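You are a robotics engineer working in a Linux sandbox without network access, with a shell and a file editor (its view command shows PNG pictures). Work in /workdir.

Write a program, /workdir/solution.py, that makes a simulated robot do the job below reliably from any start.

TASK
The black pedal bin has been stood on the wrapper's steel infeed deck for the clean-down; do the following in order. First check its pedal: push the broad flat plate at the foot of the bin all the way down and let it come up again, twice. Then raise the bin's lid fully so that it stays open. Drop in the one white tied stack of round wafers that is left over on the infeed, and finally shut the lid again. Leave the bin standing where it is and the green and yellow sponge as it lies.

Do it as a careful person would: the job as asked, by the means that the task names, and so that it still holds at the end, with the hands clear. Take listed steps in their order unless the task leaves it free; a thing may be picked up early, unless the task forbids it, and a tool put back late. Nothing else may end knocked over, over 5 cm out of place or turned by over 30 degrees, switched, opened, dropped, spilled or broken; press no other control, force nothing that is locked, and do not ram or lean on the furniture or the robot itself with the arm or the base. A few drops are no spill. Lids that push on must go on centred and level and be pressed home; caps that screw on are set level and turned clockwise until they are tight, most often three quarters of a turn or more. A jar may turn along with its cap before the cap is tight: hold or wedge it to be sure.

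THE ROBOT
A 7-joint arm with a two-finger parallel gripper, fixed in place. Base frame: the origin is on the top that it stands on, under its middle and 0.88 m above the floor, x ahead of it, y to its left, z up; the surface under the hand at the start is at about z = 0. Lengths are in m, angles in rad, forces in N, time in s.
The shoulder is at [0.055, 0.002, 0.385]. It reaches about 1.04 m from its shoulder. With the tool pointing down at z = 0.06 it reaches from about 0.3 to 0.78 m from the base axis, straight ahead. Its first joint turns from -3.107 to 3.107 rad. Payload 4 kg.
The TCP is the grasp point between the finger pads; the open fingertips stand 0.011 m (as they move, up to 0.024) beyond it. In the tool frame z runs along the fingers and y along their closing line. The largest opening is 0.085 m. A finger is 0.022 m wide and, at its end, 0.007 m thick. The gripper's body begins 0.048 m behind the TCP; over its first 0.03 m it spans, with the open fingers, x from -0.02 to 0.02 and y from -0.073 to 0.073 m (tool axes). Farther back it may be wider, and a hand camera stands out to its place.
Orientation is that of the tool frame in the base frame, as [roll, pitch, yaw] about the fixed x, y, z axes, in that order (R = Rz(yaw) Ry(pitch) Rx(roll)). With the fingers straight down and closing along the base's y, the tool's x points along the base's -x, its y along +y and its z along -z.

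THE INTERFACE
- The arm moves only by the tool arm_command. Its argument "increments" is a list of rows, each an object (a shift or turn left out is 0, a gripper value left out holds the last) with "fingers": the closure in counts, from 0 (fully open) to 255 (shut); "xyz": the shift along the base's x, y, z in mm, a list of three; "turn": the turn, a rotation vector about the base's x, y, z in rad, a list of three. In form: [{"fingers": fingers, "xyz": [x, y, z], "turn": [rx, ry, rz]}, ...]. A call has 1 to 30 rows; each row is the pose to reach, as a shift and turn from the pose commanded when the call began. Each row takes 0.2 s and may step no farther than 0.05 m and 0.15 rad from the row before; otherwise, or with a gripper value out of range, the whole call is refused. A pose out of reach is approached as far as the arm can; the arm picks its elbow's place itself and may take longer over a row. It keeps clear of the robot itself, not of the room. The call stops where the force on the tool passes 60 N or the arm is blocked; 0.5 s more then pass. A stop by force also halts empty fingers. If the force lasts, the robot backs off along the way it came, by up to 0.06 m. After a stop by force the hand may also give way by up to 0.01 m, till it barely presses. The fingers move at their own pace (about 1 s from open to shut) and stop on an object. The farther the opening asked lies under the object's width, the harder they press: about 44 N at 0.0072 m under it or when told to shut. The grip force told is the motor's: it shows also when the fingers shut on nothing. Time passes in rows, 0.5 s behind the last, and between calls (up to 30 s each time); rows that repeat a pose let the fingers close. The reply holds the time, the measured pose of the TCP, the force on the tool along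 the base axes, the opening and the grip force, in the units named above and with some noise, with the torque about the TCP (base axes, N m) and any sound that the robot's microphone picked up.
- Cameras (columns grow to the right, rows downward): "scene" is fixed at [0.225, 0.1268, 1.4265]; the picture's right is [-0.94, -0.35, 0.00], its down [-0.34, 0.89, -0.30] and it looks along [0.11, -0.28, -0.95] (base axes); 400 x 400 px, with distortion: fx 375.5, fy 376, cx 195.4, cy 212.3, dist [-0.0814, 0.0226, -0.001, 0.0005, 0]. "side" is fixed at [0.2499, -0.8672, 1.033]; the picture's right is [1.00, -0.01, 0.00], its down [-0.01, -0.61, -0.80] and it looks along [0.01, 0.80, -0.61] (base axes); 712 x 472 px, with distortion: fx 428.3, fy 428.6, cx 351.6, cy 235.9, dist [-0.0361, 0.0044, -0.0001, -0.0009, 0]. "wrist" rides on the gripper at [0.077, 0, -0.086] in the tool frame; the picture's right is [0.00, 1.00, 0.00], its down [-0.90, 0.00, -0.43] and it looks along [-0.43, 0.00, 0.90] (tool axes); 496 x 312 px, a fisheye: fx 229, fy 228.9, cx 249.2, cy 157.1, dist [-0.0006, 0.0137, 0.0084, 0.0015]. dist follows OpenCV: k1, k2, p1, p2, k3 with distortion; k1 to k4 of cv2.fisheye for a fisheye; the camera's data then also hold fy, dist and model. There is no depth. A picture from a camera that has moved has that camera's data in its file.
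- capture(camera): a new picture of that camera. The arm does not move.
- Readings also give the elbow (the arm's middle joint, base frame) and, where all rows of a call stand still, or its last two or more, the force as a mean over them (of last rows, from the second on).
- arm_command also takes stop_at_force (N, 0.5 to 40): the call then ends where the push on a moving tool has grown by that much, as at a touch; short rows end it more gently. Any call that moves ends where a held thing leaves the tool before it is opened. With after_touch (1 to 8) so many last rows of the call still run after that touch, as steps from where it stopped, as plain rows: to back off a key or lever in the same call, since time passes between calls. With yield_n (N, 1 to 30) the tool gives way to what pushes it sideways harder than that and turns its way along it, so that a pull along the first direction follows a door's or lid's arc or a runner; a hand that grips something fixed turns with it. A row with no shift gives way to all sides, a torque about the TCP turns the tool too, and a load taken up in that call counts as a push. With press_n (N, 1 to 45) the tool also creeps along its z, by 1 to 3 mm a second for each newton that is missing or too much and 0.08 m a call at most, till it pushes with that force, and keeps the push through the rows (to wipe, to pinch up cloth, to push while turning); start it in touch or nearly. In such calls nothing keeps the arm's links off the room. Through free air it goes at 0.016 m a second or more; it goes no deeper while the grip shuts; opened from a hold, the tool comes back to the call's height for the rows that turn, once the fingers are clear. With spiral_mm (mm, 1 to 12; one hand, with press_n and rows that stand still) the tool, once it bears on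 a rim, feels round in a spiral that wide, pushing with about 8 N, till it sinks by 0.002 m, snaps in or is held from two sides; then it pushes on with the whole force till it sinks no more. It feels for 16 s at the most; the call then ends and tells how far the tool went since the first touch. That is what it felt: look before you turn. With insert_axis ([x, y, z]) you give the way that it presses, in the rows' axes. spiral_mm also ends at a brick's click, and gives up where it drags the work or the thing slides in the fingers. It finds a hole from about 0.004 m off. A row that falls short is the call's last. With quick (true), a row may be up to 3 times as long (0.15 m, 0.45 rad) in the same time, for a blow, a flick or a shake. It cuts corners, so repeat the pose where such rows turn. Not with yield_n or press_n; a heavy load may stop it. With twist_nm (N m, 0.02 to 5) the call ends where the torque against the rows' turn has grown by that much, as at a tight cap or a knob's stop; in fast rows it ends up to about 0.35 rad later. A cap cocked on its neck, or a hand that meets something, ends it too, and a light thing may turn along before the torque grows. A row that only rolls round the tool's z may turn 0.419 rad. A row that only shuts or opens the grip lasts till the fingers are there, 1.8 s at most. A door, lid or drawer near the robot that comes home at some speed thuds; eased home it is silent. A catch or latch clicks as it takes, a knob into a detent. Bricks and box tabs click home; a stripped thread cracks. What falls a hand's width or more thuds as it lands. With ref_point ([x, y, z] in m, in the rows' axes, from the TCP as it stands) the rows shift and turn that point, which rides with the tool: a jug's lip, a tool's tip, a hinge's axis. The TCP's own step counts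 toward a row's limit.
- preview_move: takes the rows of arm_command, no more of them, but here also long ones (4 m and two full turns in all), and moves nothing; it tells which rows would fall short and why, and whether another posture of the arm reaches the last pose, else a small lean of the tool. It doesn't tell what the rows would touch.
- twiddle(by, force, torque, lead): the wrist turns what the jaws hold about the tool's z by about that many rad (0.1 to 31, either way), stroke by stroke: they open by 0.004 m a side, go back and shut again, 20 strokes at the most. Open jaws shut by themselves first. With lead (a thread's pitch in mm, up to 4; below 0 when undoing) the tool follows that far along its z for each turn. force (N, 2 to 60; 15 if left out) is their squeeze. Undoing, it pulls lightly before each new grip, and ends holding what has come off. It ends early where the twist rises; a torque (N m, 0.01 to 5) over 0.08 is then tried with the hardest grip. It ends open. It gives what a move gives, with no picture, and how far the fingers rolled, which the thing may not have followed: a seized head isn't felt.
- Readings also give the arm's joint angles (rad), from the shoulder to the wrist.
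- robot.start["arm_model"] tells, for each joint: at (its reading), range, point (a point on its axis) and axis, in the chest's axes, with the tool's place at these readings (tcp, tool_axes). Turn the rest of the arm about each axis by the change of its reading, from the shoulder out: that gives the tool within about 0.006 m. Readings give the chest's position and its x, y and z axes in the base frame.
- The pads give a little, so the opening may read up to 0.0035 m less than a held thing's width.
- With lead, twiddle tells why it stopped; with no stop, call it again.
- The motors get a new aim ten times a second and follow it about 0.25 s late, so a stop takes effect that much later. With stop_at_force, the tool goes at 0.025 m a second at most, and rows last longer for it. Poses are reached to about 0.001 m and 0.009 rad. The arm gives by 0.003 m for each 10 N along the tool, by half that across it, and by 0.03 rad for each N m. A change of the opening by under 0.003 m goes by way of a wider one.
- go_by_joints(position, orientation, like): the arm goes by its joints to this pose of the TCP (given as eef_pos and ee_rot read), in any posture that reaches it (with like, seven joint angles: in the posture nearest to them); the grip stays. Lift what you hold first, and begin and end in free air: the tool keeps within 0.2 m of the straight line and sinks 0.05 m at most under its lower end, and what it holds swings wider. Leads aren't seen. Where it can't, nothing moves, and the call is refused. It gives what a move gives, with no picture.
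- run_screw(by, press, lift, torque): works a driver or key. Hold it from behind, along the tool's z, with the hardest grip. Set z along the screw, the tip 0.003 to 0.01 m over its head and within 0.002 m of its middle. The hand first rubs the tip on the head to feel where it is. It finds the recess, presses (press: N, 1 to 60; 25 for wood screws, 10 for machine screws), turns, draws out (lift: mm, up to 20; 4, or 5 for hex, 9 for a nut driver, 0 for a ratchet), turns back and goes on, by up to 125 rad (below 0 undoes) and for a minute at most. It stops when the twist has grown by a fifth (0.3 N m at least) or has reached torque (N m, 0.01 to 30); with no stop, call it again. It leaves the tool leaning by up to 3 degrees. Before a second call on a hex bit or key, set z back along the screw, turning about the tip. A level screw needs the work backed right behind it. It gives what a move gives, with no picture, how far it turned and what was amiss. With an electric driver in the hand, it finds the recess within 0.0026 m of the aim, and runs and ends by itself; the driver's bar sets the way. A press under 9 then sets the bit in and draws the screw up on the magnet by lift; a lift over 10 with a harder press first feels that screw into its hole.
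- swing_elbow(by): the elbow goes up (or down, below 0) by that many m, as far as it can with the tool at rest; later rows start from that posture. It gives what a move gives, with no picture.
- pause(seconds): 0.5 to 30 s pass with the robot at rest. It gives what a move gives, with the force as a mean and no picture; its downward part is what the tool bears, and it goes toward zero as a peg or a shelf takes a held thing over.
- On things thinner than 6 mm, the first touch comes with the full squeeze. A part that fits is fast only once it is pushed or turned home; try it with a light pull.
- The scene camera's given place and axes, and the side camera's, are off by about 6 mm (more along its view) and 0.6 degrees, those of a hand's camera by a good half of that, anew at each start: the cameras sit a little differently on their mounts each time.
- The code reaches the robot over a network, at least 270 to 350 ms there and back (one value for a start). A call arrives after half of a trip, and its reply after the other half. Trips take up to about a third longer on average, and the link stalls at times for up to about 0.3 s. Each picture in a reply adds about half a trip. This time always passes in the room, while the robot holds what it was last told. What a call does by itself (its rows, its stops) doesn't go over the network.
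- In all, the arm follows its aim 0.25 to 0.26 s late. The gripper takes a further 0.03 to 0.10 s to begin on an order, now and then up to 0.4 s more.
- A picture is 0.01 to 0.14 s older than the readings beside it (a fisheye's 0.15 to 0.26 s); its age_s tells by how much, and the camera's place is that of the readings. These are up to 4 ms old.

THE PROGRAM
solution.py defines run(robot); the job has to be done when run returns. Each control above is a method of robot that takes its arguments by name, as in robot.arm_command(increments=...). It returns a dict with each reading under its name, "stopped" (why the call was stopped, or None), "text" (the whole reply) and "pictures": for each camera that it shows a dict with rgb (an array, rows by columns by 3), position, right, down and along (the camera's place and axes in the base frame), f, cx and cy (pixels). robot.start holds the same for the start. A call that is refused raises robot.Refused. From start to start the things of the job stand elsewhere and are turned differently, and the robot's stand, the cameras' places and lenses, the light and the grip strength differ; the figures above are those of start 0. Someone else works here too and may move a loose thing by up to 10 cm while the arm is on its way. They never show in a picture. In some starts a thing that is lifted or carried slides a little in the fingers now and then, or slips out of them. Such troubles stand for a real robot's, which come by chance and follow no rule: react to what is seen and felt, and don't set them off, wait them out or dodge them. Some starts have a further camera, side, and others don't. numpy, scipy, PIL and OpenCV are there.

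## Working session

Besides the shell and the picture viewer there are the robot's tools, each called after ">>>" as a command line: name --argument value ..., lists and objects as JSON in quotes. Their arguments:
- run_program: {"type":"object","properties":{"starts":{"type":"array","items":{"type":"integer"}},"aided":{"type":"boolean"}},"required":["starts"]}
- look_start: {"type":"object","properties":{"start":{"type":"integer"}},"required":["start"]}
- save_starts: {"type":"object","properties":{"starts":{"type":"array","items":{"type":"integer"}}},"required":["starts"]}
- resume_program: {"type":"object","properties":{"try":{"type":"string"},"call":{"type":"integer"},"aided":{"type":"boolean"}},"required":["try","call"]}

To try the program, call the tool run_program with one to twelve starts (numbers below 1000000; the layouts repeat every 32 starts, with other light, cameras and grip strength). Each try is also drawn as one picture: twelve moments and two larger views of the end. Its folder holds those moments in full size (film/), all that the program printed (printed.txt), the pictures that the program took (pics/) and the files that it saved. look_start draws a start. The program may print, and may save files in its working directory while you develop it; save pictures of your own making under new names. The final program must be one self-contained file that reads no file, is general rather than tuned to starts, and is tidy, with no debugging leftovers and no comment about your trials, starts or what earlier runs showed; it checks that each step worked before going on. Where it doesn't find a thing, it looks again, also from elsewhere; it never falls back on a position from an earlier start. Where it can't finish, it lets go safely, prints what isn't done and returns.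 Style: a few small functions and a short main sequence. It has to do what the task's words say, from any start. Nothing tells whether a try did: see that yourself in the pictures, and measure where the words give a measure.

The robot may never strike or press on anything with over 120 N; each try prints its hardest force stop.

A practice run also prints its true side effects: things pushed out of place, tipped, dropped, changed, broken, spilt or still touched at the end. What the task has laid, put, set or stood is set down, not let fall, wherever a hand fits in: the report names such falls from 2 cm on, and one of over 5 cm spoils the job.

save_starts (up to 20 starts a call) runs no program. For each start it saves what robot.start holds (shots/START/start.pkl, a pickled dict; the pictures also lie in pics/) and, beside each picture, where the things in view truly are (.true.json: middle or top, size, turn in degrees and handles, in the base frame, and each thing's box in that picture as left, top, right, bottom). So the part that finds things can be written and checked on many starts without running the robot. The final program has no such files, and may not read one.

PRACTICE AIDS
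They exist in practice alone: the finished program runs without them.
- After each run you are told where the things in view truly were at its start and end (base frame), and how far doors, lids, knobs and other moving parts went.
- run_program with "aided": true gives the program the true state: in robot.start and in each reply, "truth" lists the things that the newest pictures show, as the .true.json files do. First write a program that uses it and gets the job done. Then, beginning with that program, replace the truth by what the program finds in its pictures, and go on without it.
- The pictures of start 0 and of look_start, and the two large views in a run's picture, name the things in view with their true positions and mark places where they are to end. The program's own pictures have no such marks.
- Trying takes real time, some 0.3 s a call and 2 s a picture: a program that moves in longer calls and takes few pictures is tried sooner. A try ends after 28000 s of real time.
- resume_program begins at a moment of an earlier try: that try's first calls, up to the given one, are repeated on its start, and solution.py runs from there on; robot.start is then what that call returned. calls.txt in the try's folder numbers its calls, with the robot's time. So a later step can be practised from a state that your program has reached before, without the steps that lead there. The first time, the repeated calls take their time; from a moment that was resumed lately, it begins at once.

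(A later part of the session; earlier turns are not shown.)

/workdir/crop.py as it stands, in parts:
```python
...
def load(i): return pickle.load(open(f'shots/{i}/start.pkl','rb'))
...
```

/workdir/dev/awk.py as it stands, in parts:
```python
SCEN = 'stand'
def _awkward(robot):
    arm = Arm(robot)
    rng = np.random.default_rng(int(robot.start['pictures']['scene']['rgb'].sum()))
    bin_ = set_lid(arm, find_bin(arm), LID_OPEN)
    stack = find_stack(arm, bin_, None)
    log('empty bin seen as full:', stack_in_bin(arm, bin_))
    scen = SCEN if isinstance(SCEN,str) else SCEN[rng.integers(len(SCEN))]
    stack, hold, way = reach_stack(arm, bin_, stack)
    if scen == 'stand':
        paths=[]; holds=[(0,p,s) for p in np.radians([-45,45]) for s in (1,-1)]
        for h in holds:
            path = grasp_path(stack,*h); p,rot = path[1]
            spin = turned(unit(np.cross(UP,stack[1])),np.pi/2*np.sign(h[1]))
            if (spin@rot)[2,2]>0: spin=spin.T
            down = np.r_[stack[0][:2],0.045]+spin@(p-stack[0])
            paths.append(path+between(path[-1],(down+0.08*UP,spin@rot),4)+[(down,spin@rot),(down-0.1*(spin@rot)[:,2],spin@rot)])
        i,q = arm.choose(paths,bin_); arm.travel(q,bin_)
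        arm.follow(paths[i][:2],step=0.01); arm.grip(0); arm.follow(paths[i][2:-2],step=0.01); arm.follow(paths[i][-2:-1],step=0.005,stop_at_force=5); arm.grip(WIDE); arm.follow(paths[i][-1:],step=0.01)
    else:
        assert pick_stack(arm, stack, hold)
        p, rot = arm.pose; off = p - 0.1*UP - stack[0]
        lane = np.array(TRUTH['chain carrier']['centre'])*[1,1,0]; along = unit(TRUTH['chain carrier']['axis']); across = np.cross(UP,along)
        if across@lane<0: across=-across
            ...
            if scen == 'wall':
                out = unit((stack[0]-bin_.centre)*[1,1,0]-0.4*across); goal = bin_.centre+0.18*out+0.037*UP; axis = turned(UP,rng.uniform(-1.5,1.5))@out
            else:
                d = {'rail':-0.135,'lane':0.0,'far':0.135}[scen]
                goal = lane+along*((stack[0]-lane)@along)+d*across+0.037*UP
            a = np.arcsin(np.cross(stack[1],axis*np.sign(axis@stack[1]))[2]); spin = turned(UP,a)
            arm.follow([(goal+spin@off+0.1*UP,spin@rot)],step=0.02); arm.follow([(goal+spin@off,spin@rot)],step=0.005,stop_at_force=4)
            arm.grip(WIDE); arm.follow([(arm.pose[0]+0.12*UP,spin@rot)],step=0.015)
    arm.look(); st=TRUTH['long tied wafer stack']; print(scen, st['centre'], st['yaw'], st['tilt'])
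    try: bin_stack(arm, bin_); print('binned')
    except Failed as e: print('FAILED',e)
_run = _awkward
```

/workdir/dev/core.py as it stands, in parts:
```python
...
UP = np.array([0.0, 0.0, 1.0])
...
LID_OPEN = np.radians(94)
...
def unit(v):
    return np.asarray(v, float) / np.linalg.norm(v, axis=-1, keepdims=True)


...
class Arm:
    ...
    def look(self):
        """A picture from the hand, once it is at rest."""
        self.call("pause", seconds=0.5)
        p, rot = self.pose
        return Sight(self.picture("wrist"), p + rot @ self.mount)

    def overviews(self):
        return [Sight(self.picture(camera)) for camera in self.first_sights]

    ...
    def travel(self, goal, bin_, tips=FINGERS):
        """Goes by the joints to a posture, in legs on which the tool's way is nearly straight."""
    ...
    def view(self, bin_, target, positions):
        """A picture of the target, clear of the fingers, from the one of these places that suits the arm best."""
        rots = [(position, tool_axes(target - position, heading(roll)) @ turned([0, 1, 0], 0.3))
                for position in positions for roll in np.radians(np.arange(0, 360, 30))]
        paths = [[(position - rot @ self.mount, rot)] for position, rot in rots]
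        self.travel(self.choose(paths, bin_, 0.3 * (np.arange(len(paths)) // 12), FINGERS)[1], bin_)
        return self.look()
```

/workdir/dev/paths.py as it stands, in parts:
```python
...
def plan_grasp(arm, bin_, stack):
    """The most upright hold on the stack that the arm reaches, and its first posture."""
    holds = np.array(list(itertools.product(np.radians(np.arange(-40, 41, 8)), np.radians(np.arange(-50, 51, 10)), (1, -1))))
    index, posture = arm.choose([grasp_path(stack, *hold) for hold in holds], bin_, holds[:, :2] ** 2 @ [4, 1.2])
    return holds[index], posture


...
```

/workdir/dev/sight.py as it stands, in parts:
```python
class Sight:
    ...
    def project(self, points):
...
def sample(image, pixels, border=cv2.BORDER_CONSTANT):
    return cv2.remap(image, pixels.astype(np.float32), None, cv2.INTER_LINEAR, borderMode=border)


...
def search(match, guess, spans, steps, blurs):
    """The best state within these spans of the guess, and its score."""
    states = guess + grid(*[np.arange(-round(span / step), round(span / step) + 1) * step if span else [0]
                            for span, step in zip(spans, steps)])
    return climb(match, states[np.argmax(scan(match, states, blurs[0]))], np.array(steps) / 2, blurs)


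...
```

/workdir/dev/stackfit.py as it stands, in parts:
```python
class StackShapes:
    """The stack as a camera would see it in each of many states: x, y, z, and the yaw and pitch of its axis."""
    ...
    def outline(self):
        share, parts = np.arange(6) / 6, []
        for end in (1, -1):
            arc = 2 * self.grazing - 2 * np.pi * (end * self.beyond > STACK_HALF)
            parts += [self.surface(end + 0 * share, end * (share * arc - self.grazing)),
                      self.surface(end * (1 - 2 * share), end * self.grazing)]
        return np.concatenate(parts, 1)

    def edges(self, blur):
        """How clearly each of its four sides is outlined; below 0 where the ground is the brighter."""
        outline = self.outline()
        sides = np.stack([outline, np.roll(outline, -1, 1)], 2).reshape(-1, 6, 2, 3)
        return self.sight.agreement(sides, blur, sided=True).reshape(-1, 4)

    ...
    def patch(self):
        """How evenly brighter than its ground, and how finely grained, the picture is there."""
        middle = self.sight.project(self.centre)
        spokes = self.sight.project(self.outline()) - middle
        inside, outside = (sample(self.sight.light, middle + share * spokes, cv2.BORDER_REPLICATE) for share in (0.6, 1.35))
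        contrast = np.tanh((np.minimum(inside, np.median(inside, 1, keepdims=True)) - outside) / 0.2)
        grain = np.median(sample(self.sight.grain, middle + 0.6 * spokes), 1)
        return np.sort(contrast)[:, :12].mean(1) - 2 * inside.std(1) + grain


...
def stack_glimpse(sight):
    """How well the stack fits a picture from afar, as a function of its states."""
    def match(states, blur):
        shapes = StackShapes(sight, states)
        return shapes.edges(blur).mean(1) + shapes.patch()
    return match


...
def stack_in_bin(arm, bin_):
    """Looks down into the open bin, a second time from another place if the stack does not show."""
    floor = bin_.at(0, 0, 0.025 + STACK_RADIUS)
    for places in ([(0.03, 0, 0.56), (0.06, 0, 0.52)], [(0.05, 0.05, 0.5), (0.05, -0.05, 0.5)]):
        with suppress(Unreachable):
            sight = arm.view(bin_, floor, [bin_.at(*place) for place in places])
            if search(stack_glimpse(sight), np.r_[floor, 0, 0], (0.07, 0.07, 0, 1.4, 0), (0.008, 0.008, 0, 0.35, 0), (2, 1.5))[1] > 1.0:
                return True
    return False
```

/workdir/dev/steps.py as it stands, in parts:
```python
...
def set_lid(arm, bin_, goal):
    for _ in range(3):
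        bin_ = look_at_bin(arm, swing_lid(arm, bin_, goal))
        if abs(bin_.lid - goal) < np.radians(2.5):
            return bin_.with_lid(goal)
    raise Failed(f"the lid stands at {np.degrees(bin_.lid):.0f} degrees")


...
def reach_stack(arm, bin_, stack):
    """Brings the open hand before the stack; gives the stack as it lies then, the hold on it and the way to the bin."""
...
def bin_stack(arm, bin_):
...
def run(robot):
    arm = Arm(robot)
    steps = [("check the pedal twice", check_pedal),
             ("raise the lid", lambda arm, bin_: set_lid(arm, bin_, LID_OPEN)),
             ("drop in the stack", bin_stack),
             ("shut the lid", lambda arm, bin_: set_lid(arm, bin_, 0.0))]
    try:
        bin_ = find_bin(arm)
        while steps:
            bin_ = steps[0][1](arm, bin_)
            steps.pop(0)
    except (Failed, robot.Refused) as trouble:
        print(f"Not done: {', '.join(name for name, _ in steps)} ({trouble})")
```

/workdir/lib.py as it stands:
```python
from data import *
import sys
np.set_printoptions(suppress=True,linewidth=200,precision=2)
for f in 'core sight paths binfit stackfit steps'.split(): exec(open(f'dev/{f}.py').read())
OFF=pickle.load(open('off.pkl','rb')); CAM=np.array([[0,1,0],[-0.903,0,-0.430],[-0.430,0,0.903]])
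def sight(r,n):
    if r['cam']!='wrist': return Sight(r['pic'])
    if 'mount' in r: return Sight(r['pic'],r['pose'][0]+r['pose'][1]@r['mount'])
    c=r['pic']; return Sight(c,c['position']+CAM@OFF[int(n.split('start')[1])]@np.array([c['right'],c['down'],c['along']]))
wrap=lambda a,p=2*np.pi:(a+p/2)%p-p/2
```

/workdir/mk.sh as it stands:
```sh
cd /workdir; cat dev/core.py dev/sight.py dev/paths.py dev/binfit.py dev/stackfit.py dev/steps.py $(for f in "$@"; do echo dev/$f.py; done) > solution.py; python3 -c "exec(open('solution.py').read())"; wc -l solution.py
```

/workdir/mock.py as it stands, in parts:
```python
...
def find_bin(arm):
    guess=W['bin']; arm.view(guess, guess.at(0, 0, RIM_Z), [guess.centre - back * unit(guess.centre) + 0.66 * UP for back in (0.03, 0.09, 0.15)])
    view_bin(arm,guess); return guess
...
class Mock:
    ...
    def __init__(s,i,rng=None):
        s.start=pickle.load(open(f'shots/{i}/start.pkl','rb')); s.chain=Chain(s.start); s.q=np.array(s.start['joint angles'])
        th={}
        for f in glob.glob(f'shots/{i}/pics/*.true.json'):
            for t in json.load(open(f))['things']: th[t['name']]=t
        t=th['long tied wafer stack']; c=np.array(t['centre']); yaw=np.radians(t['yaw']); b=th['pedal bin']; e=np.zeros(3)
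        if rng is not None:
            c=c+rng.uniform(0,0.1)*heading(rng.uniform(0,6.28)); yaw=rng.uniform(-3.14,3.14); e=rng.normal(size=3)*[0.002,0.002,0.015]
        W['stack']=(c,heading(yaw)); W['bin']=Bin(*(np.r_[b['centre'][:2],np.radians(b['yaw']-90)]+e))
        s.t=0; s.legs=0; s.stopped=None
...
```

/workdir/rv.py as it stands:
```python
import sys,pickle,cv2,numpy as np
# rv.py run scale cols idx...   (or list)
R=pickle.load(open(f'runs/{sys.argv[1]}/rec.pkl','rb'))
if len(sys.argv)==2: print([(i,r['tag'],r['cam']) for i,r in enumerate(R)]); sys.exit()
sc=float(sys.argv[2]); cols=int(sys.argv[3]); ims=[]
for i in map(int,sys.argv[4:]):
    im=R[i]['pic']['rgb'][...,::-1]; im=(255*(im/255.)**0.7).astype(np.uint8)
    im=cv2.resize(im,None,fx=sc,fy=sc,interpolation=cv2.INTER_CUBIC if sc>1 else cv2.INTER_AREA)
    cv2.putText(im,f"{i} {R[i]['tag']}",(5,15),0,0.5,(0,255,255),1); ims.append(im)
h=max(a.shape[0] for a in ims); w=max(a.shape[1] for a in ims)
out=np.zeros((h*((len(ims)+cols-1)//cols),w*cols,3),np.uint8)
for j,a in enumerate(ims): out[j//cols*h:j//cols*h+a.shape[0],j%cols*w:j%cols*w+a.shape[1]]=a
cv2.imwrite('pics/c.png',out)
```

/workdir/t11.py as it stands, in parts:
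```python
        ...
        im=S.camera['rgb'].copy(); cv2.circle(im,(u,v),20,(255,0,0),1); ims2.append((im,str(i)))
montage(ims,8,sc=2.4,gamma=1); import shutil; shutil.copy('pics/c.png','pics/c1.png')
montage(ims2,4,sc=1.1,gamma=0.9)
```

```bash
cd /workdir && cat > t22.py <<'E'
from lib import *
import glob
ims=[]
for f in sorted(glob.glob('runs/0*/rec.pkl')):
    n=f.split('/')[1]
    for i,r in enumerate(pickle.load(open(f,'rb'))):
        if r['cam']!='wrist' or 'in_bin' not in r['tag'] : continue
        T=r['truth']; c=np.array(T['pedal bin']['centre']); st=T['long tied wafer stack']
        if np.linalg.norm((r['pose'][0]-c)[:2])>0.15: continue
        full=np.linalg.norm((np.array(st['centre'])-c)[:2])<0.1
        s=sight(r,n); floor=np.r_[c[:2],0.062]
        state,sc=search(stack_glimpse(s), np.r_[floor, 0, 0], (0.07, 0.07, 0, 1.4, 0), (0.008, 0.008, 0, 0.35, 0), (2, 1.5))
        sh=StackShapes(s,state[None])
        m=s.project(sh.centre); sp=s.project(sh.outline())-m
        ins,out=(sample(s.light,m+k*sp,cv2.BORDER_REPLICATE)[0] for k in (0.6,1.35))
        st2,sc2=search(lambda x,b:StackShapes(s,x).edges(b).mean(1), np.r_[floor, 0, 0], (0.07, 0.07, 0, 1.4, 0), (0.008, 0.008, 0, 0.35, 0), (2, 1.5))
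        print(n,i,full,'tilt',st['tilt'],'z',st['centre'][2],round(sc,2),'edges',sh.edges(1.5)[0],'grain',np.median(sample(s.grain,m+0.6*sp)).round(2),'contrast',(np.median(ins)-np.median(out)).round(2),'edges only',round(sc2,2))
        u=s.project(floor).astype(int); im=r['pic']['rgb'][max(u[1]-60,0):u[1]+60,u[0]-60:u[0]+60,::-1]
        ims.append(cv2.resize((255*(im/255.)**0.5).astype(np.uint8),(160,160)))
while len(ims)%9: ims.append(ims[0]*0)
cv2.imwrite('pics/c.png',np.vstack([np.hstack(ims[k:k+9]) for k in range(0,len(ims),9)]))
E
python t22.py
```

```text
010_start21 13 True tilt 21 z 0.062 1.68 edges [0.78 0.6  0.96 0.87] grain 0.38 contrast 1.4 edges only 0.8
010_start25 13 True tilt 4 z 0.062 1.83 edges [1.01 1.03 0.64 1.19] grain 0.21 contrast 0.85 edges only 0.94
010_start26 13 True tilt 2 z 0.062 1.77 edges [0.76 0.78 0.67 0.77] grain 0.8 contrast 0.53 edges only 0.74
010_start27 14 True tilt 30 z 0.063 2.16 edges [1.08 0.83 1.08 1.19] grain 0.55 contrast 0.85 edges only 1.08
010_start28 13 True tilt 2 z 0.062 2.1 edges [1.05 1.22 1.01 1.07] grain 0.52 contrast 1.07 edges only 1.06
010_start29 13 True tilt 52 z 0.062 2.37 edges [0.83 0.76 0.64 0.9 ] grain 0.87 contrast 1.15 edges only 0.8
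010_start30 13 True tilt 20 z 0.062 1.84 edges [0.75 0.98 0.86 0.84] grain 0.73 contrast 1.54 edges only 0.86
010_start31 13 True tilt 1 z 0.062 1.87 edges [0.88 0.62 1.03 1.08] grain 0.46 contrast 0.84 edges only 0.93
011_start32 8 True tilt 4 z 0.062 2.3 edges [0.91 0.87 0.79 0.9 ] grain 0.81 contrast 0.8 edges only 0.87
011_start33 6 True tilt 1 z 0.062 1.68 edges [0.75 0.76 0.83 0.69] grain 0.26 contrast 0.73 edges only 0.81
011_start34 6 True tilt 15 z 0.062 2.33 edges [0.9  0.71 0.92 0.94] grain 0.68 contrast 1.32 edges only 0.87
011_start35 6 True tilt 0 z 0.062 2.65 edges [0.96 1.01 0.87 1.  ] grain 0.89 contrast 1.18 edges only 0.96
011_start39 8 True tilt 28 z 0.062 1.85 edges [0.87 0.47 0.88 0.94] grain 0.46 contrast 0.7 edges only 0.79
011_start57 6 True tilt 85 z 0.062 2.41 edges [0.99 1.13 0.61 1.12] grain 0.62 contrast 1.14 edges only 0.96
011_start58 6 True tilt 4 z 0.062 2.44 edges [1.1  1.17 1.02 1.09] grain 0.68 contrast 1.34 edges only 1.09
012_start65 4 False tilt 0 z 0.037 1.05 edges [0.19 0.34 0.4  0.19] grain 0.45 contrast 0.29 edges only 0.39
012_start65 5 False tilt 0 z 0.037 1.15 edges [0.28 0.38 0.17 0.12] grain 0.14 contrast 0.37 edges only 0.35
012_start66 4 False tilt 0 z 0.037 0.86 edges [-0.02  0.13  0.12  0.05] grain 0.77 contrast 0.07 edges only 0.41
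012_start66 5 False tilt 0 z 0.037 0.66 edges [ 0.06  0.25  0.01 -0.02] grain 0.81 contrast 0.04 edges only 0.35
012_start67 4 False tilt 0 z 0.037 0.59 edges [0.3  0.16 0.02 0.21] grain 0.17 contrast 0.24 edges only 0.27
012_start67 5 False tilt 0 z 0.037 0.52 edges [0.32 0.09 0.08 0.17] grain -0.2 contrast 0.3 edges only 0.32
012_start69 10 False tilt 0 z 0.037 0.72 edges [0.1  0.29 0.17 0.03] grain 0.04 contrast 0.32 edges only 0.33
012_start69 11 False tilt 0 z 0.037 0.37 edges [0.18 0.2  0.19 0.01] grain -0.27 contrast 0.38 edges only 0.41
```

View /workdir/pics/c.png

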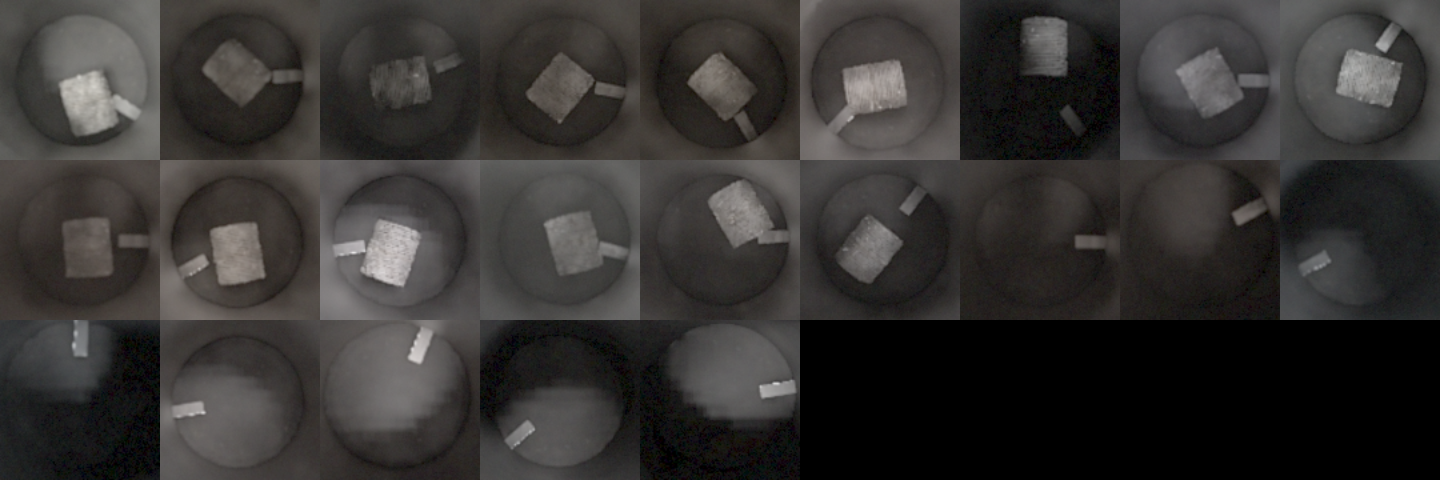

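```bash
cd /workdir && python3 - <<'E'
s=open('dev/stackfit.py').read()
s=s.replace("(2, 1.5))[1] > 1.0:","(2, 1.5))[1] > 1.4:")
open('dev/stackfit.py','w').write(s)
s=open('dev/awk.py').read()
s=s.replace("np.radians([-45,45])","np.radians([-40,-30,30,40])").replace("np.pi/2*np.sign(h[1]))","1.2*np.sign(h[1]))")
s=s.replace("if (spin@rot)[2,2]>0: spin=spin.T","if (spin@rot)[2,2]>(spin.T@rot)[2,2]: spin=spin.T")
s=s.replace("np.r_[stack[0][:2],0.045]","np.r_[stack[0][:2],0.055]")
s=s.replace("    log('empty bin seen as full:', stack_in_bin(arm, bin_))\n","")
s=s.replace("bin_ = set_lid(arm, find_bin(arm), LID_OPEN)","bin_ = find_bin(arm)\n    if SCEN != 'stand': bin_ = set_lid(arm, bin_, LID_OPEN)")
s=s.replace("    try: bin_stack(arm, bin_)","""    if SCEN == 'stand':
        place=np.array(st['centre'])
        for d in ([0,0,0],[0.08,0.05,0],[-0.05,-0.09,0]):
            with suppress(Unreachable): arm.view(bin_, place+d, [place+d - back * unit(place * [1, 1, 0]) + 0.3 * UP for back in (0.03, 0.1, 0.17)])
        arm.overviews()
        with suppress(Unreachable):
            s=(np.r_[place[:2],0.051],unit(place*[1,1,0])); arm.travel(plan_grasp(arm,bin_,s)[1],bin_); arm.look()
        return
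    try: bin_stack(arm, bin_)""")
open('dev/awk.py','w').write(s)
E
sh mk.sh dbg awk
```

```text
969 solution.py
```

>>> run_program --starts '[64,65,67,71]' --aided true

```text
start 64: the program crashed; ended at 43 s after 16 calls; force stops 0; side effects: none; picture: runs/014_start64/film.png
truly, at the start (base frame, m): pedal middle [0.194, -0.302, 0.039], turned to -0.0 degrees (shut 0.0, open 6.0); pedal bin lid middle [0.327, -0.235, 0.363], turned to -0.0 degrees (shut 0.0, open 94.0); long tied wafer stack middle [0.689, 0.188, 0.037], turned -5.0 degrees; pedal bin middle [0.328, -0.235, 0.173], turned -63.0 degrees
truly, at the end (base frame, m): pedal middle [0.194, -0.302, 0.039], turned to -0.0 degrees (shut 0.0, open 6.0); pedal bin lid middle [0.327, -0.235, 0.363], turned to -0.0 degrees (shut 0.0, open 94.0); long tied wafer stack middle [0.689, 0.188, 0.037], turned -5.0 degrees; pedal bin middle [0.328, -0.235, 0.173], turned -63.0 degrees; chain pusher middle [0.601, -0.035, 0.002], slid to -0.0 (shut -0.104, open 0.004); chain pusher middle [0.449, 0.117, 0.002], slid to -0.0 (shut -0.104, open 0.004); chain carrier middle [0.536, 0.036, -0.086], slid to 0.0 (shut -0.793, open 1.32); sliding guide rail middle [0.576, -0.113, 0.023], slid to 0.0 (shut 0.0, open 0.03); chain carrier middle [0.688, -0.116, -0.086], slid to 0.0 (shut -1.008, open 1.104); chain carrier middle [0.384, 0.188, -0.086], slid to 0.0 (shut -0.578, open 1.534); chain pusher middle [0.753, -0.187, 0.002], slid to -0.0 (shut -0.104, open 0.004); chain pusher middle [0.297, 0.269, 0.002], slid to -0.0 (shut -0.104, open 0.004)
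truly, parts that move: pedal turns from 0 (shut) to 6 (open) degrees: -0 at the start, -0 to -0 on the way, -0 at the end; pedal bin lid turns from 0 (shut) to 94 (open) degrees: -0 at the start, -0 to -0 on the way, -0 at the end; sliding guide rail slides from 0 (shut) to 30 (open) mm: 0 at the start, 0 to 0 on the way, 0 at the end; chain pusher slides from -104 (shut) to 4 (open) mm: -0 at the start, -0 to -0 on the way, -0 at the end; chain carrier slides from -1008 (shut) to 1104 (open) mm: 0 at the start, 0 to 0 on the way, 0 at the end; chain carrier slides from -793 (shut) to 1320 (open) mm: 0 at the start, 0 to 0 on the way, 0 at the end; chain carrier slides from -578 (shut) to 1534 (open) mm: 0 at the start, 0 to 0 on the way, 0 at the end
picks 0 rolls 0 swings 0 presses 0 see_bin 1 see_stack 1 lost 0 thuds 0 refused 0 [0.3 0.5 0.1 0. ] [0.4 0.2 0.  0.2]
Traceback (most recent call last):
  File "solution.py", line 913, in run
    try: _run(robot)
         ~~~~^^^^^^^
  File "solution.py", line 929, in _awkward
    stack, hold, way = reach_stack(arm, bin_, stack)
                       ~~~~~~~~~~~^^^^^^^^^^^^^^^^^^
  File "solution.py", line 801, in reach_stack
    way = plan_carry(arm, bin_, grasp_path(stack, *hold)[-1])
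  File "solution.py", line 904, in g
    try: r=f(*a,**k)
           ~^^^^^^^^
  File "solution.py", line 516, in plan_carry
    return paths[arm.choose(paths, bin_, costs, LOAD, arm.joints)[0]]
                 ~~~~~~~~~~^^^^^^^^^^^^^^^^^^^^^^^^^^^^^^^^^^^^^^
  File "solution.py", line 240, in choose
    raise Unreachable("the arm has no clear way to that place")
<run_path>.Unreachable: the arm has no clear way to that place

start 65: the program crashed; ended at 30 s after 12 calls; force stops 0; side effects: none; picture: runs/014_start65/film.png
truly, at the start (base frame, m): pedal middle [0.604, -0.003, 0.039], turned to -0.0 degrees (shut 0.0, open 6.0); pedal bin lid middle [0.605, 0.146, 0.363], turned to -0.0 degrees (shut 0.0, open 94.0); long tied wafer stack middle [0.342, 0.596, 0.037], turned -15.0 degrees; pedal bin middle [0.605, 0.147, 0.173], turned -1.0 degrees
truly, at the end (base frame, m): pedal middle [0.604, -0.003, 0.039], turned to -0.0 degrees (shut 0.0, open 6.0); pedal bin lid middle [0.605, 0.146, 0.363], turned to -0.0 degrees (shut 0.0, open 94.0); long tied wafer stack middle [0.342, 0.596, 0.037], turned -15.0 degrees; pedal bin middle [0.605, 0.147, 0.173], turned -1.0 degrees; wafer crumb middle [0.362, 0.498, 0.046], turned 5.0 degrees; chain pusher middle [0.335, 0.4, 0.002], slid to -0.0 (shut -0.104, open 0.004); chain carrier middle [0.335, 0.404, -0.086], slid to 0.0 (shut -0.675, open 1.438); chain carrier middle [0.238, 0.404, -0.086], slid to 0.0 (shut -0.578, open 1.534); chain carrier middle [0.453, 0.404, -0.086], slid to 0.0 (shut -0.793, open 1.32); chain pusher middle [0.55, 0.4, 0.002], slid to -0.0 (shut -0.104, open 0.004); chain pusher middle [0.12, 0.4, 0.002], slid to -0.0 (shut -0.104, open 0.004);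 chain carrier middle [0.55, 0.404, -0.086], slid to 0.0 (shut -0.89, open 1.223); chain carrier middle [0.12, 0.404, -0.086], slid to 0.0 (shut -0.46, open 1.653); sliding guide rail middle [0.587, 0.327, 0.023], slid to 0.0 (shut 0.0, open 0.03); chain carrier middle [0.023, 0.404, -0.086], slid to 0.0 (shut -0.363, open 1.749); chain carrier middle [0.668, 0.404, -0.086], slid to 0.0 (shut -1.008, open 1.104)
truly, parts that move: pedal turns from 0 (shut) to 6 (open) degrees: -0 at the start, -0 to -0 on the way, -0 at the end; pedal bin lid turns from 0 (shut) to 94 (open) degrees: -0 at the start, -0 to -0 on the way, -0 at the end; chain pusher slides from -104 (shut) to 4 (open) mm: -0 at the start, -0 to -0 on the way, -0 at the end; chain carrier slides from -675 (shut) to 1438 (open) mm: 0 at the start, 0 to 0 on the way, 0 at the end; chain carrier slides from -578 (shut) to 1534 (open) mm: 0 at the start, 0 to 0 on the way, 0 at the end; chain carrier slides from -793 (shut) to 1320 (open) mm: 0 at the start, 0 to 0 on the way, 0 at the end; chain carrier slides from -460 (shut) to 1653 (open) mm: 0 at the start, 0 to 0 on the way, 0 at the end; sliding guide rail slides from 0 (shut) to 30 (open) mm: 0 at the start, 0 to 0 on the way, 0 at the end
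picks 0 rolls 0 swings 0 presses 0 see_bin 1 see_stack 1 lost 0 thuds 0 refused 0 [1.1 1.3 0.4 0. ] [1.7 0.6 0.  0.2]
Traceback (most recent call last):
  File "solution.py", line 913, in run
    try: _run(robot)
         ~~~~^^^^^^^
  File "solution.py", line 929, in _awkward
    stack, hold, way = reach_stack(arm, bin_, stack)
                       ~~~~~~~~~~~^^^^^^^^^^^^^^^^^^
  File "solution.py", line 801, in reach_stack
    way = plan_carry(arm, bin_, grasp_path(stack, *hold)[-1])
  File "solution.py", line 904, in g
    try: r=f(*a,**k)
           ~^^^^^^^^
  File "solution.py", line 516, in plan_carry
    return paths[arm.choose(paths, bin_, costs, LOAD, arm.joints)[0]]
                 ~~~~~~~~~~^^^^^^^^^^^^^^^^^^^^^^^^^^^^^^^^^^^^^^
  File "solution.py", line 240, in choose
    raise Unreachable("the arm has no clear way to that place")
<run_path>.Unreachable: the arm has no clear way to that place

start 67: the program crashed; ended at 36 s after 16 calls; force stops 0; side effects: none; picture: runs/014_start67/film.png
truly, at the start (base frame, m): pedal middle [0.165, 0.463, 0.039], turned to -0.0 degrees (shut 0.0, open 6.0); pedal bin lid middle [0.313, 0.484, 0.363], turned to -0.0 degrees (shut 0.0, open 94.0); long tied wafer stack middle [0.788, 0.175, 0.037], turned 86.0 degrees; pedal bin middle [0.314, 0.484, 0.173], turned -82.0 degrees
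truly, at the end (base frame, m): pedal middle [0.165, 0.463, 0.039], turned to -0.0 degrees (shut 0.0, open 6.0); pedal bin lid middle [0.313, 0.484, 0.363], turned to -0.0 degrees (shut 0.0, open 94.0); long tied wafer stack middle [0.788, 0.175, 0.037], turned 86.0 degrees; pedal bin middle [0.314, 0.484, 0.173], turned -82.0 degrees; wafer crumb middle [0.768, 0.276, 0.046], turned -130.0 degrees; wafer crumb middle [0.651, 0.268, 0.001], turned -110.0 degrees; chain pusher middle [0.718, 0.365, 0.002], slid to -0.0 (shut -0.104, open 0.004); chain pusher middle [0.566, 0.212, 0.002], slid to -0.0 (shut -0.104, open 0.004); sliding guide rail middle [0.488, 0.237, 0.023], slid to 0.0 (shut 0.0, open 0.03); chain pusher middle [0.87, 0.517, 0.002], slid to -0.0 (shut -0.104, open 0.004); chain pusher middle [0.414, 0.06, 0.002], slid to -0.0 (shut -0.104, open 0.004)
truly, parts that move: pedal turns from 0 (shut) to 6 (open) degrees: -0 at the start, -0 to -0 on the way, -0 at the end; pedal bin lid turns from 0 (shut) to 94 (open) degrees: -0 at the start, -0 to -0 on the way, -0 at the end; chain pusher slides from -104 (shut) to 4 (open) mm: -0 at the start, -0 to -0 on the way, -0 at the end; sliding guide rail slides from 0 (shut) to 30 (open) mm: 0 at the start, 0 to 0 on the way, 0 at the end
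picks 0 rolls 0 swings 0 presses 0 see_bin 1 see_stack 1 lost 0 thuds 0 refused 0 [0.3 1.1 0.6 0. ] [0.8 1.5 0.  0.5]
Traceback (most recent call last):
  File "solution.py", line 913, in run
    try: _run(robot)
         ~~~~^^^^^^^
  File "solution.py", line 929, in _awkward
    stack, hold, way = reach_stack(arm, bin_, stack)
                       ~~~~~~~~~~~^^^^^^^^^^^^^^^^^^
  File "solution.py", line 801, in reach_stack
    way = plan_carry(arm, bin_, grasp_path(stack, *hold)[-1])
  File "solution.py", line 904, in g
    try: r=f(*a,**k)
           ~^^^^^^^^
  File "solution.py", line 516, in plan_carry
    return paths[arm.choose(paths, bin_, costs, LOAD, arm.joints)[0]]
                 ~~~~~~~~~~^^^^^^^^^^^^^^^^^^^^^^^^^^^^^^^^^^^^^^
  File "solution.py", line 240, in choose
    raise Unreachable("the arm has no clear way to that place")
<run_path>.Unreachable: the arm has no clear way to that place

start 71: the program crashed; ended at 30 s after 12 calls; force stops 0; side effects: none; picture: runs/014_start71/film.png
truly, at the start (base frame, m): pedal middle [0.754, -0.046, 0.039], turned to -0.0 degrees (shut 0.0, open 6.0); pedal bin lid middle [0.712, 0.097, 0.363], turned to -0.0 degrees (shut 0.0, open 94.0); long tied wafer stack middle [0.381, 0.584, 0.037], turned -121.0 degrees; pedal bin middle [0.712, 0.098, 0.173], turned 16.0 degrees
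truly, at the end (base frame, m): pedal middle [0.754, -0.046, 0.039], turned to -0.0 degrees (shut 0.0, open 6.0); pedal bin lid middle [0.712, 0.097, 0.363], turned to -0.0 degrees (shut 0.0, open 94.0); long tied wafer stack middle [0.381, 0.584, 0.037], turned -121.0 degrees; pedal bin middle [0.712, 0.098, 0.173], turned 16.0 degrees; chain pusher middle [0.285, 0.35, 0.002], slid to -0.0 (shut -0.104, open 0.004); chain pusher middle [0.5, 0.35, 0.002], slid to -0.0 (shut -0.104, open 0.004); chain carrier middle [0.403, 0.354, -0.086], slid to 0.0 (shut -0.793, open 1.32); sliding guide rail middle [0.537, 0.277, 0.023], slid to 0.0 (shut 0.0, open 0.03); chain carrier middle [0.188, 0.354, -0.086], slid to 0.0 (shut -0.578, open 1.534); chain pusher middle [0.07, 0.35, 0.002], slid to -0.0 (shut -0.104, open 0.004); chain pusher middle [0.715, 0.35, 0.002], slid to -0.0 (shut -0.104, open 0.004)
truly, parts that move: pedal turns from 0 (shut) to 6 (open) degrees: -0 at the start, -0 to -0 on the way, -0 at the end; pedal bin lid turns from 0 (shut) to 94 (open) degrees: -0 at the start, -0 to -0 on the way, -0 at the end; chain pusher slides from -104 (shut) to 4 (open) mm: -0 at the start, -0 to -0 on the way, -0 at the end; chain carrier slides from -793 (shut) to 1320 (open) mm: 0 at the start, 0 to 0 on the way, 0 at the end; chain carrier slides from -578 (shut) to 1534 (open) mm: 0 at the start, 0 to 0 on the way, 0 at the end; sliding guide rail slides from 0 (shut) to 30 (open) mm: 0 at the start, 0 to 0 on the way, 0 at the end
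picks 0 rolls 0 swings 0 presses 0 see_bin 1 see_stack 1 lost 0 thuds 0 refused 0 [0.5 0.6 0.3 0. ] [0.4 0.2 0.  1.2]
Traceback (most recent call last):
  File "solution.py", line 913, in run
    try: _run(robot)
         ~~~~^^^^^^^
  File "solution.py", line 929, in _awkward
    stack, hold, way = reach_stack(arm, bin_, stack)
                       ~~~~~~~~~~~^^^^^^^^^^^^^^^^^^
  File "solution.py", line 801, in reach_stack
    way = plan_carry(arm, bin_, grasp_path(stack, *hold)[-1])
  File "solution.py", line 904, in g
    try: r=f(*a,**k)
           ~^^^^^^^^
  File "solution.py", line 516, in plan_carry
    return paths[arm.choose(paths, bin_, costs, LOAD, arm.joints)[0]]
                 ~~~~~~~~~~^^^^^^^^^^^^^^^^^^^^^^^^^^^^^^^^^^^^^^
  File "solution.py", line 240, in choose
    raise Unreachable("the arm has no clear way to that place")
<run_path>.Unreachable: the arm has no clear way to that place
```

```bash
cd /workdir && python3 - <<'E'
s=open('dev/awk.py').read()
s=s.replace("    stack, hold, way = reach_stack(arm, bin_, stack)\n","    if scen == 'stand': globals()['plan_carry'] = lambda *a: None\n    stack, hold, way = reach_stack(arm, bin_, stack)\n")
s=s.replace("_run = _awkward","def _run(robot):\n    try: _awkward(robot)\n    except Failed as e: print('HARNESS', e)")
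open('dev/awk.py','w').write(s)
E
sh mk.sh dbg awk
```

```text
972 solution.py
```

>>> run_program --starts '[64,65,67,71]' --aided true

```text
start 64: the program ran to its end; ended at 43 s after 18 calls; force stops 0; side effects: none; picture: runs/015_start64/film.png
truly, at the start (base frame, m): pedal middle [0.194, -0.302, 0.039], turned to -0.0 degrees (shut 0.0, open 6.0); pedal bin lid middle [0.327, -0.235, 0.363], turned to -0.0 degrees (shut 0.0, open 94.0); long tied wafer stack middle [0.689, 0.188, 0.037], turned -5.0 degrees; pedal bin middle [0.328, -0.235, 0.173], turned -63.0 degrees
truly, at the end (base frame, m): pedal middle [0.194, -0.302, 0.039], turned to -0.0 degrees (shut 0.0, open 6.0); pedal bin lid middle [0.327, -0.235, 0.363], turned to -0.0 degrees (shut 0.0, open 94.0); long tied wafer stack middle [0.689, 0.188, 0.037], turned -5.0 degrees; pedal bin middle [0.328, -0.235, 0.173], turned -63.0 degrees; chain pusher middle [0.601, -0.035, 0.002], slid to -0.0 (shut -0.104, open 0.004); chain pusher middle [0.449, 0.117, 0.002], slid to -0.0 (shut -0.104, open 0.004); chain carrier middle [0.536, 0.036, -0.086], slid to 0.0 (shut -0.793, open 1.32); sliding guide rail middle [0.576, -0.113, 0.023], slid to 0.0 (shut 0.0, open 0.03); chain carrier middle [0.688, -0.116, -0.086], slid to 0.0 (shut -1.008, open 1.104); chain carrier middle [0.384, 0.188, -0.086], slid to 0.0 (shut -0.578, open 1.534); chain pusher middle [0.753, -0.187, 0.002], slid to -0.0 (shut -0.104, open 0.004); chain pusher middle [0.297, 0.269, 0.002], slid to -0.0 (shut -0.104, open 0.004)
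truly, parts that move: pedal turns from 0 (shut) to 6 (open) degrees: -0 at the start, -0 to -0 on the way, -0 at the end; pedal bin lid turns from 0 (shut) to 94 (open) degrees: -0 at the start, -0 to -0 on the way, -0 at the end; sliding guide rail slides from 0 (shut) to 30 (open) mm: 0 at the start, 0 to 0 on the way, 0 at the end; chain pusher slides from -104 (shut) to 4 (open) mm: -0 at the start, -0 to -0 on the way, -0 at the end; chain carrier slides from -1008 (shut) to 1104 (open) mm: 0 at the start, 0 to 0 on the way, 0 at the end; chain carrier slides from -793 (shut) to 1320 (open) mm: 0 at the start, 0 to 0 on the way, 0 at the end; chain carrier slides from -578 (shut) to 1534 (open) mm: 0 at the start, 0 to 0 on the way, 0 at the end
HARNESS the arm has no clear way to that place
picks 0 rolls 0 swings 0 presses 0 see_bin 1 see_stack 2 lost 0 thuds 0 refused 0 [0.  0.2 0.3 0. ] [0.6 0.1 0.  2. ]

start 65: the program ran to its end; ended at 85 s after 39 calls; force stops 0; side effects: none; picture: runs/015_start65/film.png
truly, at the start (base frame, m): pedal middle [0.604, -0.003, 0.039], turned to -0.0 degrees (shut 0.0, open 6.0); pedal bin lid middle [0.605, 0.146, 0.363], turned to -0.0 degrees (shut 0.0, open 94.0); long tied wafer stack middle [0.342, 0.596, 0.037], turned -15.0 degrees; pedal bin middle [0.605, 0.147, 0.173], turned -1.0 degrees
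truly, at the end (base frame, m): pedal middle [0.604, -0.003, 0.039], turned to -0.0 degrees (shut 0.0, open 6.0); pedal bin lid middle [0.605, 0.146, 0.363], turned to -0.0 degrees (shut 0.0, open 94.0); long tied wafer stack middle [0.34, 0.597, 0.044], turned -11.0 degrees; pedal bin middle [0.605, 0.147, 0.173], turned -1.0 degrees; chain pusher middle [0.335, 0.4, 0.002], slid to -0.0 (shut -0.104, open 0.004); chain carrier middle [0.335, 0.404, -0.086], slid to 0.0 (shut -0.675, open 1.438); chain carrier middle [0.238, 0.404, -0.086], slid to 0.0 (shut -0.578, open 1.534); chain carrier middle [0.453, 0.404, -0.086], slid to 0.0 (shut -0.793, open 1.32); chain pusher middle [0.55, 0.4, 0.002], slid to -0.0 (shut -0.104, open 0.004); chain pusher middle [0.12, 0.4, 0.002], slid to -0.0 (shut -0.104, open 0.004); chain carrier middle [0.55, 0.404, -0.086], slid to 0.0 (shut -0.89, open 1.223); chain carrier middle [0.12, 0.404, -0.086], slid to 0.0 (shut -0.46, open 1.653); sliding guide rail middle [0.587, 0.327, 0.023], slid to 0.0 (shut 0.0, open 0.03); chain carrier middle [0.023, 0.404, -0.086], slid to 0.0 (shut -0.363, open 1.749); chain carrier middle [0.668, 0.404, -0.086], slid to 0.0 (shut -1.008, open 1.104)
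truly, parts that move: pedal turns from 0 (shut) to 6 (open) degrees: -0 at the start, -0 to -0 on the way, -0 at the end; pedal bin lid turns from 0 (shut) to 94 (open) degrees: -0 at the start, -0 to -0 on the way, -0 at the end; chain pusher slides from -104 (shut) to 4 (open) mm: -0 at the start, -0 to -0 on the way, -0 at the end; chain carrier slides from -675 (shut) to 1438 (open) mm: 0 at the start, 0 to 0 on the way, 0 at the end; chain carrier slides from -578 (shut) to 1534 (open) mm: 0 at the start, 0 to 0 on the way, 0 at the end; chain carrier slides from -793 (shut) to 1320 (open) mm: 0 at the start, 0 to 0 on the way, 0 at the end; chain carrier slides from -460 (shut) to 1653 (open) mm: 0 at the start, 0 to 0 on the way, 0 at the end; sliding guide rail slides from 0 (shut) to 30 (open) mm: 0 at the start, 0 to 0 on the way, 0 at the end
stand [0.34, 0.597, 0.044] -11.0 90
picks 0 rolls 0 swings 0 presses 0 see_bin 1 see_stack 2 lost 0 thuds 0 refused 0 [1.1 1.1 0.5 0. ] [2.1 0.3 0.  1.2]

start 67: the program ran to its end; ended at 36 s after 18 calls; force stops 0; side effects: none; picture: runs/015_start67/film.png
truly, at the start (base frame, m): pedal middle [0.165, 0.463, 0.039], turned to -0.0 degrees (shut 0.0, open 6.0); pedal bin lid middle [0.313, 0.484, 0.363], turned to -0.0 degrees (shut 0.0, open 94.0); long tied wafer stack middle [0.788, 0.175, 0.037], turned 86.0 degrees; pedal bin middle [0.314, 0.484, 0.173], turned -82.0 degrees
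truly, at the end (base frame, m): pedal middle [0.165, 0.463, 0.039], turned to -0.0 degrees (shut 0.0, open 6.0); pedal bin lid middle [0.313, 0.484, 0.363], turned to -0.0 degrees (shut 0.0, open 94.0); long tied wafer stack middle [0.788, 0.175, 0.037], turned 86.0 degrees; pedal bin middle [0.314, 0.484, 0.173], turned -82.0 degrees; wafer crumb middle [0.768, 0.276, 0.046], turned -130.0 degrees; wafer crumb middle [0.651, 0.268, 0.001], turned -110.0 degrees; chain pusher middle [0.718, 0.365, 0.002], slid to -0.0 (shut -0.104, open 0.004); chain pusher middle [0.566, 0.212, 0.002], slid to -0.0 (shut -0.104, open 0.004); sliding guide rail middle [0.488, 0.237, 0.023], slid to 0.0 (shut 0.0, open 0.03); chain pusher middle [0.87, 0.517, 0.002], slid to -0.0 (shut -0.104, open 0.004); chain pusher middle [0.414, 0.06, 0.002], slid to -0.0 (shut -0.104, open 0.004)
truly, parts that move: pedal turns from 0 (shut) to 6 (open) degrees: -0 at the start, -0 to -0 on the way, -0 at the end; pedal bin lid turns from 0 (shut) to 94 (open) degrees: -0 at the start, -0 to -0 on the way, -0 at the end; sliding guide rail slides from 0 (shut) to 30 (open) mm: 0 at the start, 0 to 0 on the way, 0 at the end; chain pusher slides from -104 (shut) to 4 (open) mm: -0 at the start, -0 to -0 on the way, -0 at the end
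HARNESS the arm has no clear way to that place
picks 0 rolls 0 swings 0 presses 0 see_bin 1 see_stack 2 lost 0 thuds 0 refused 0 [0.4 1.5 0.8 0. ] [1.5 1.4 0.  0.5]

start 71: the program ran to its end; ended at 31 s after 14 calls; force stops 0; side effects: none; picture: runs/015_start71/film.png
truly, at the start (base frame, m): pedal middle [0.754, -0.046, 0.039], turned to -0.0 degrees (shut 0.0, open 6.0); pedal bin lid middle [0.712, 0.097, 0.363], turned to -0.0 degrees (shut 0.0, open 94.0); long tied wafer stack middle [0.381, 0.584, 0.037], turned -121.0 degrees; pedal bin middle [0.712, 0.098, 0.173], turned 16.0 degrees
truly, at the end (base frame, m): pedal middle [0.754, -0.046, 0.039], turned to -0.0 degrees (shut 0.0, open 6.0); pedal bin lid middle [0.712, 0.097, 0.363], turned to -0.0 degrees (shut 0.0, open 94.0); long tied wafer stack middle [0.381, 0.584, 0.037], turned -121.0 degrees; pedal bin middle [0.712, 0.098, 0.173], turned 16.0 degrees; chain pusher middle [0.285, 0.35, 0.002], slid to -0.0 (shut -0.104, open 0.004); chain pusher middle [0.5, 0.35, 0.002], slid to -0.0 (shut -0.104, open 0.004); chain carrier middle [0.403, 0.354, -0.086], slid to 0.0 (shut -0.793, open 1.32); sliding guide rail middle [0.537, 0.277, 0.023], slid to 0.0 (shut 0.0, open 0.03); chain carrier middle [0.188, 0.354, -0.086], slid to 0.0 (shut -0.578, open 1.534); chain pusher middle [0.07, 0.35, 0.002], slid to -0.0 (shut -0.104, open 0.004); chain pusher middle [0.715, 0.35, 0.002], slid to -0.0 (shut -0.104, open 0.004)
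truly, parts that move: pedal turns from 0 (shut) to 6 (open) degrees: -0 at the start, -0 to -0 on the way, -0 at the end; pedal bin lid turns from 0 (shut) to 94 (open) degrees: -0 at the start, -0 to -0 on the way, -0 at the end; chain pusher slides from -104 (shut) to 4 (open) mm: -0 at the start, -0 to -0 on the way, -0 at the end; chain carrier slides from -793 (shut) to 1320 (open) mm: 0 at the start, 0 to 0 on the way, 0 at the end; chain carrier slides from -578 (shut) to 1534 (open) mm: 0 at the start, 0 to 0 on the way, 0 at the end; sliding guide rail slides from 0 (shut) to 30 (open) mm: 0 at the start, 0 to 0 on the way, 0 at the end
HARNESS the arm has no clear way to that place
picks 0 rolls 0 swings 0 presses 0 see_bin 1 see_stack 2 lost 0 thuds 0 refused 0 [0.2 0.8 0.2 0. ] [0.5 0.3 0.  2.7]
```

```bash
cd /workdir && python rv.py 015_start65; python rv.py 015_start65 1 3 4 5 6 7 8 9
```

```text
[(0, 'find_bin', 'wrist'), (1, 'find_front', 'wrist'), (2, 'find_stack', 'wrist'), (3, 'plan_grasp', 'wrist'), (4, 'see_stack', 'wrist'), (5, 'see_stack', 'wrist'), (6, 'see_stack', 'wrist'), (7, 'see_stack', 'wrist'), (8, 'see_stack', 'scene'), (9, 'see_stack', 'side'), (10, 'plan_grasp', 'wrist')]
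```

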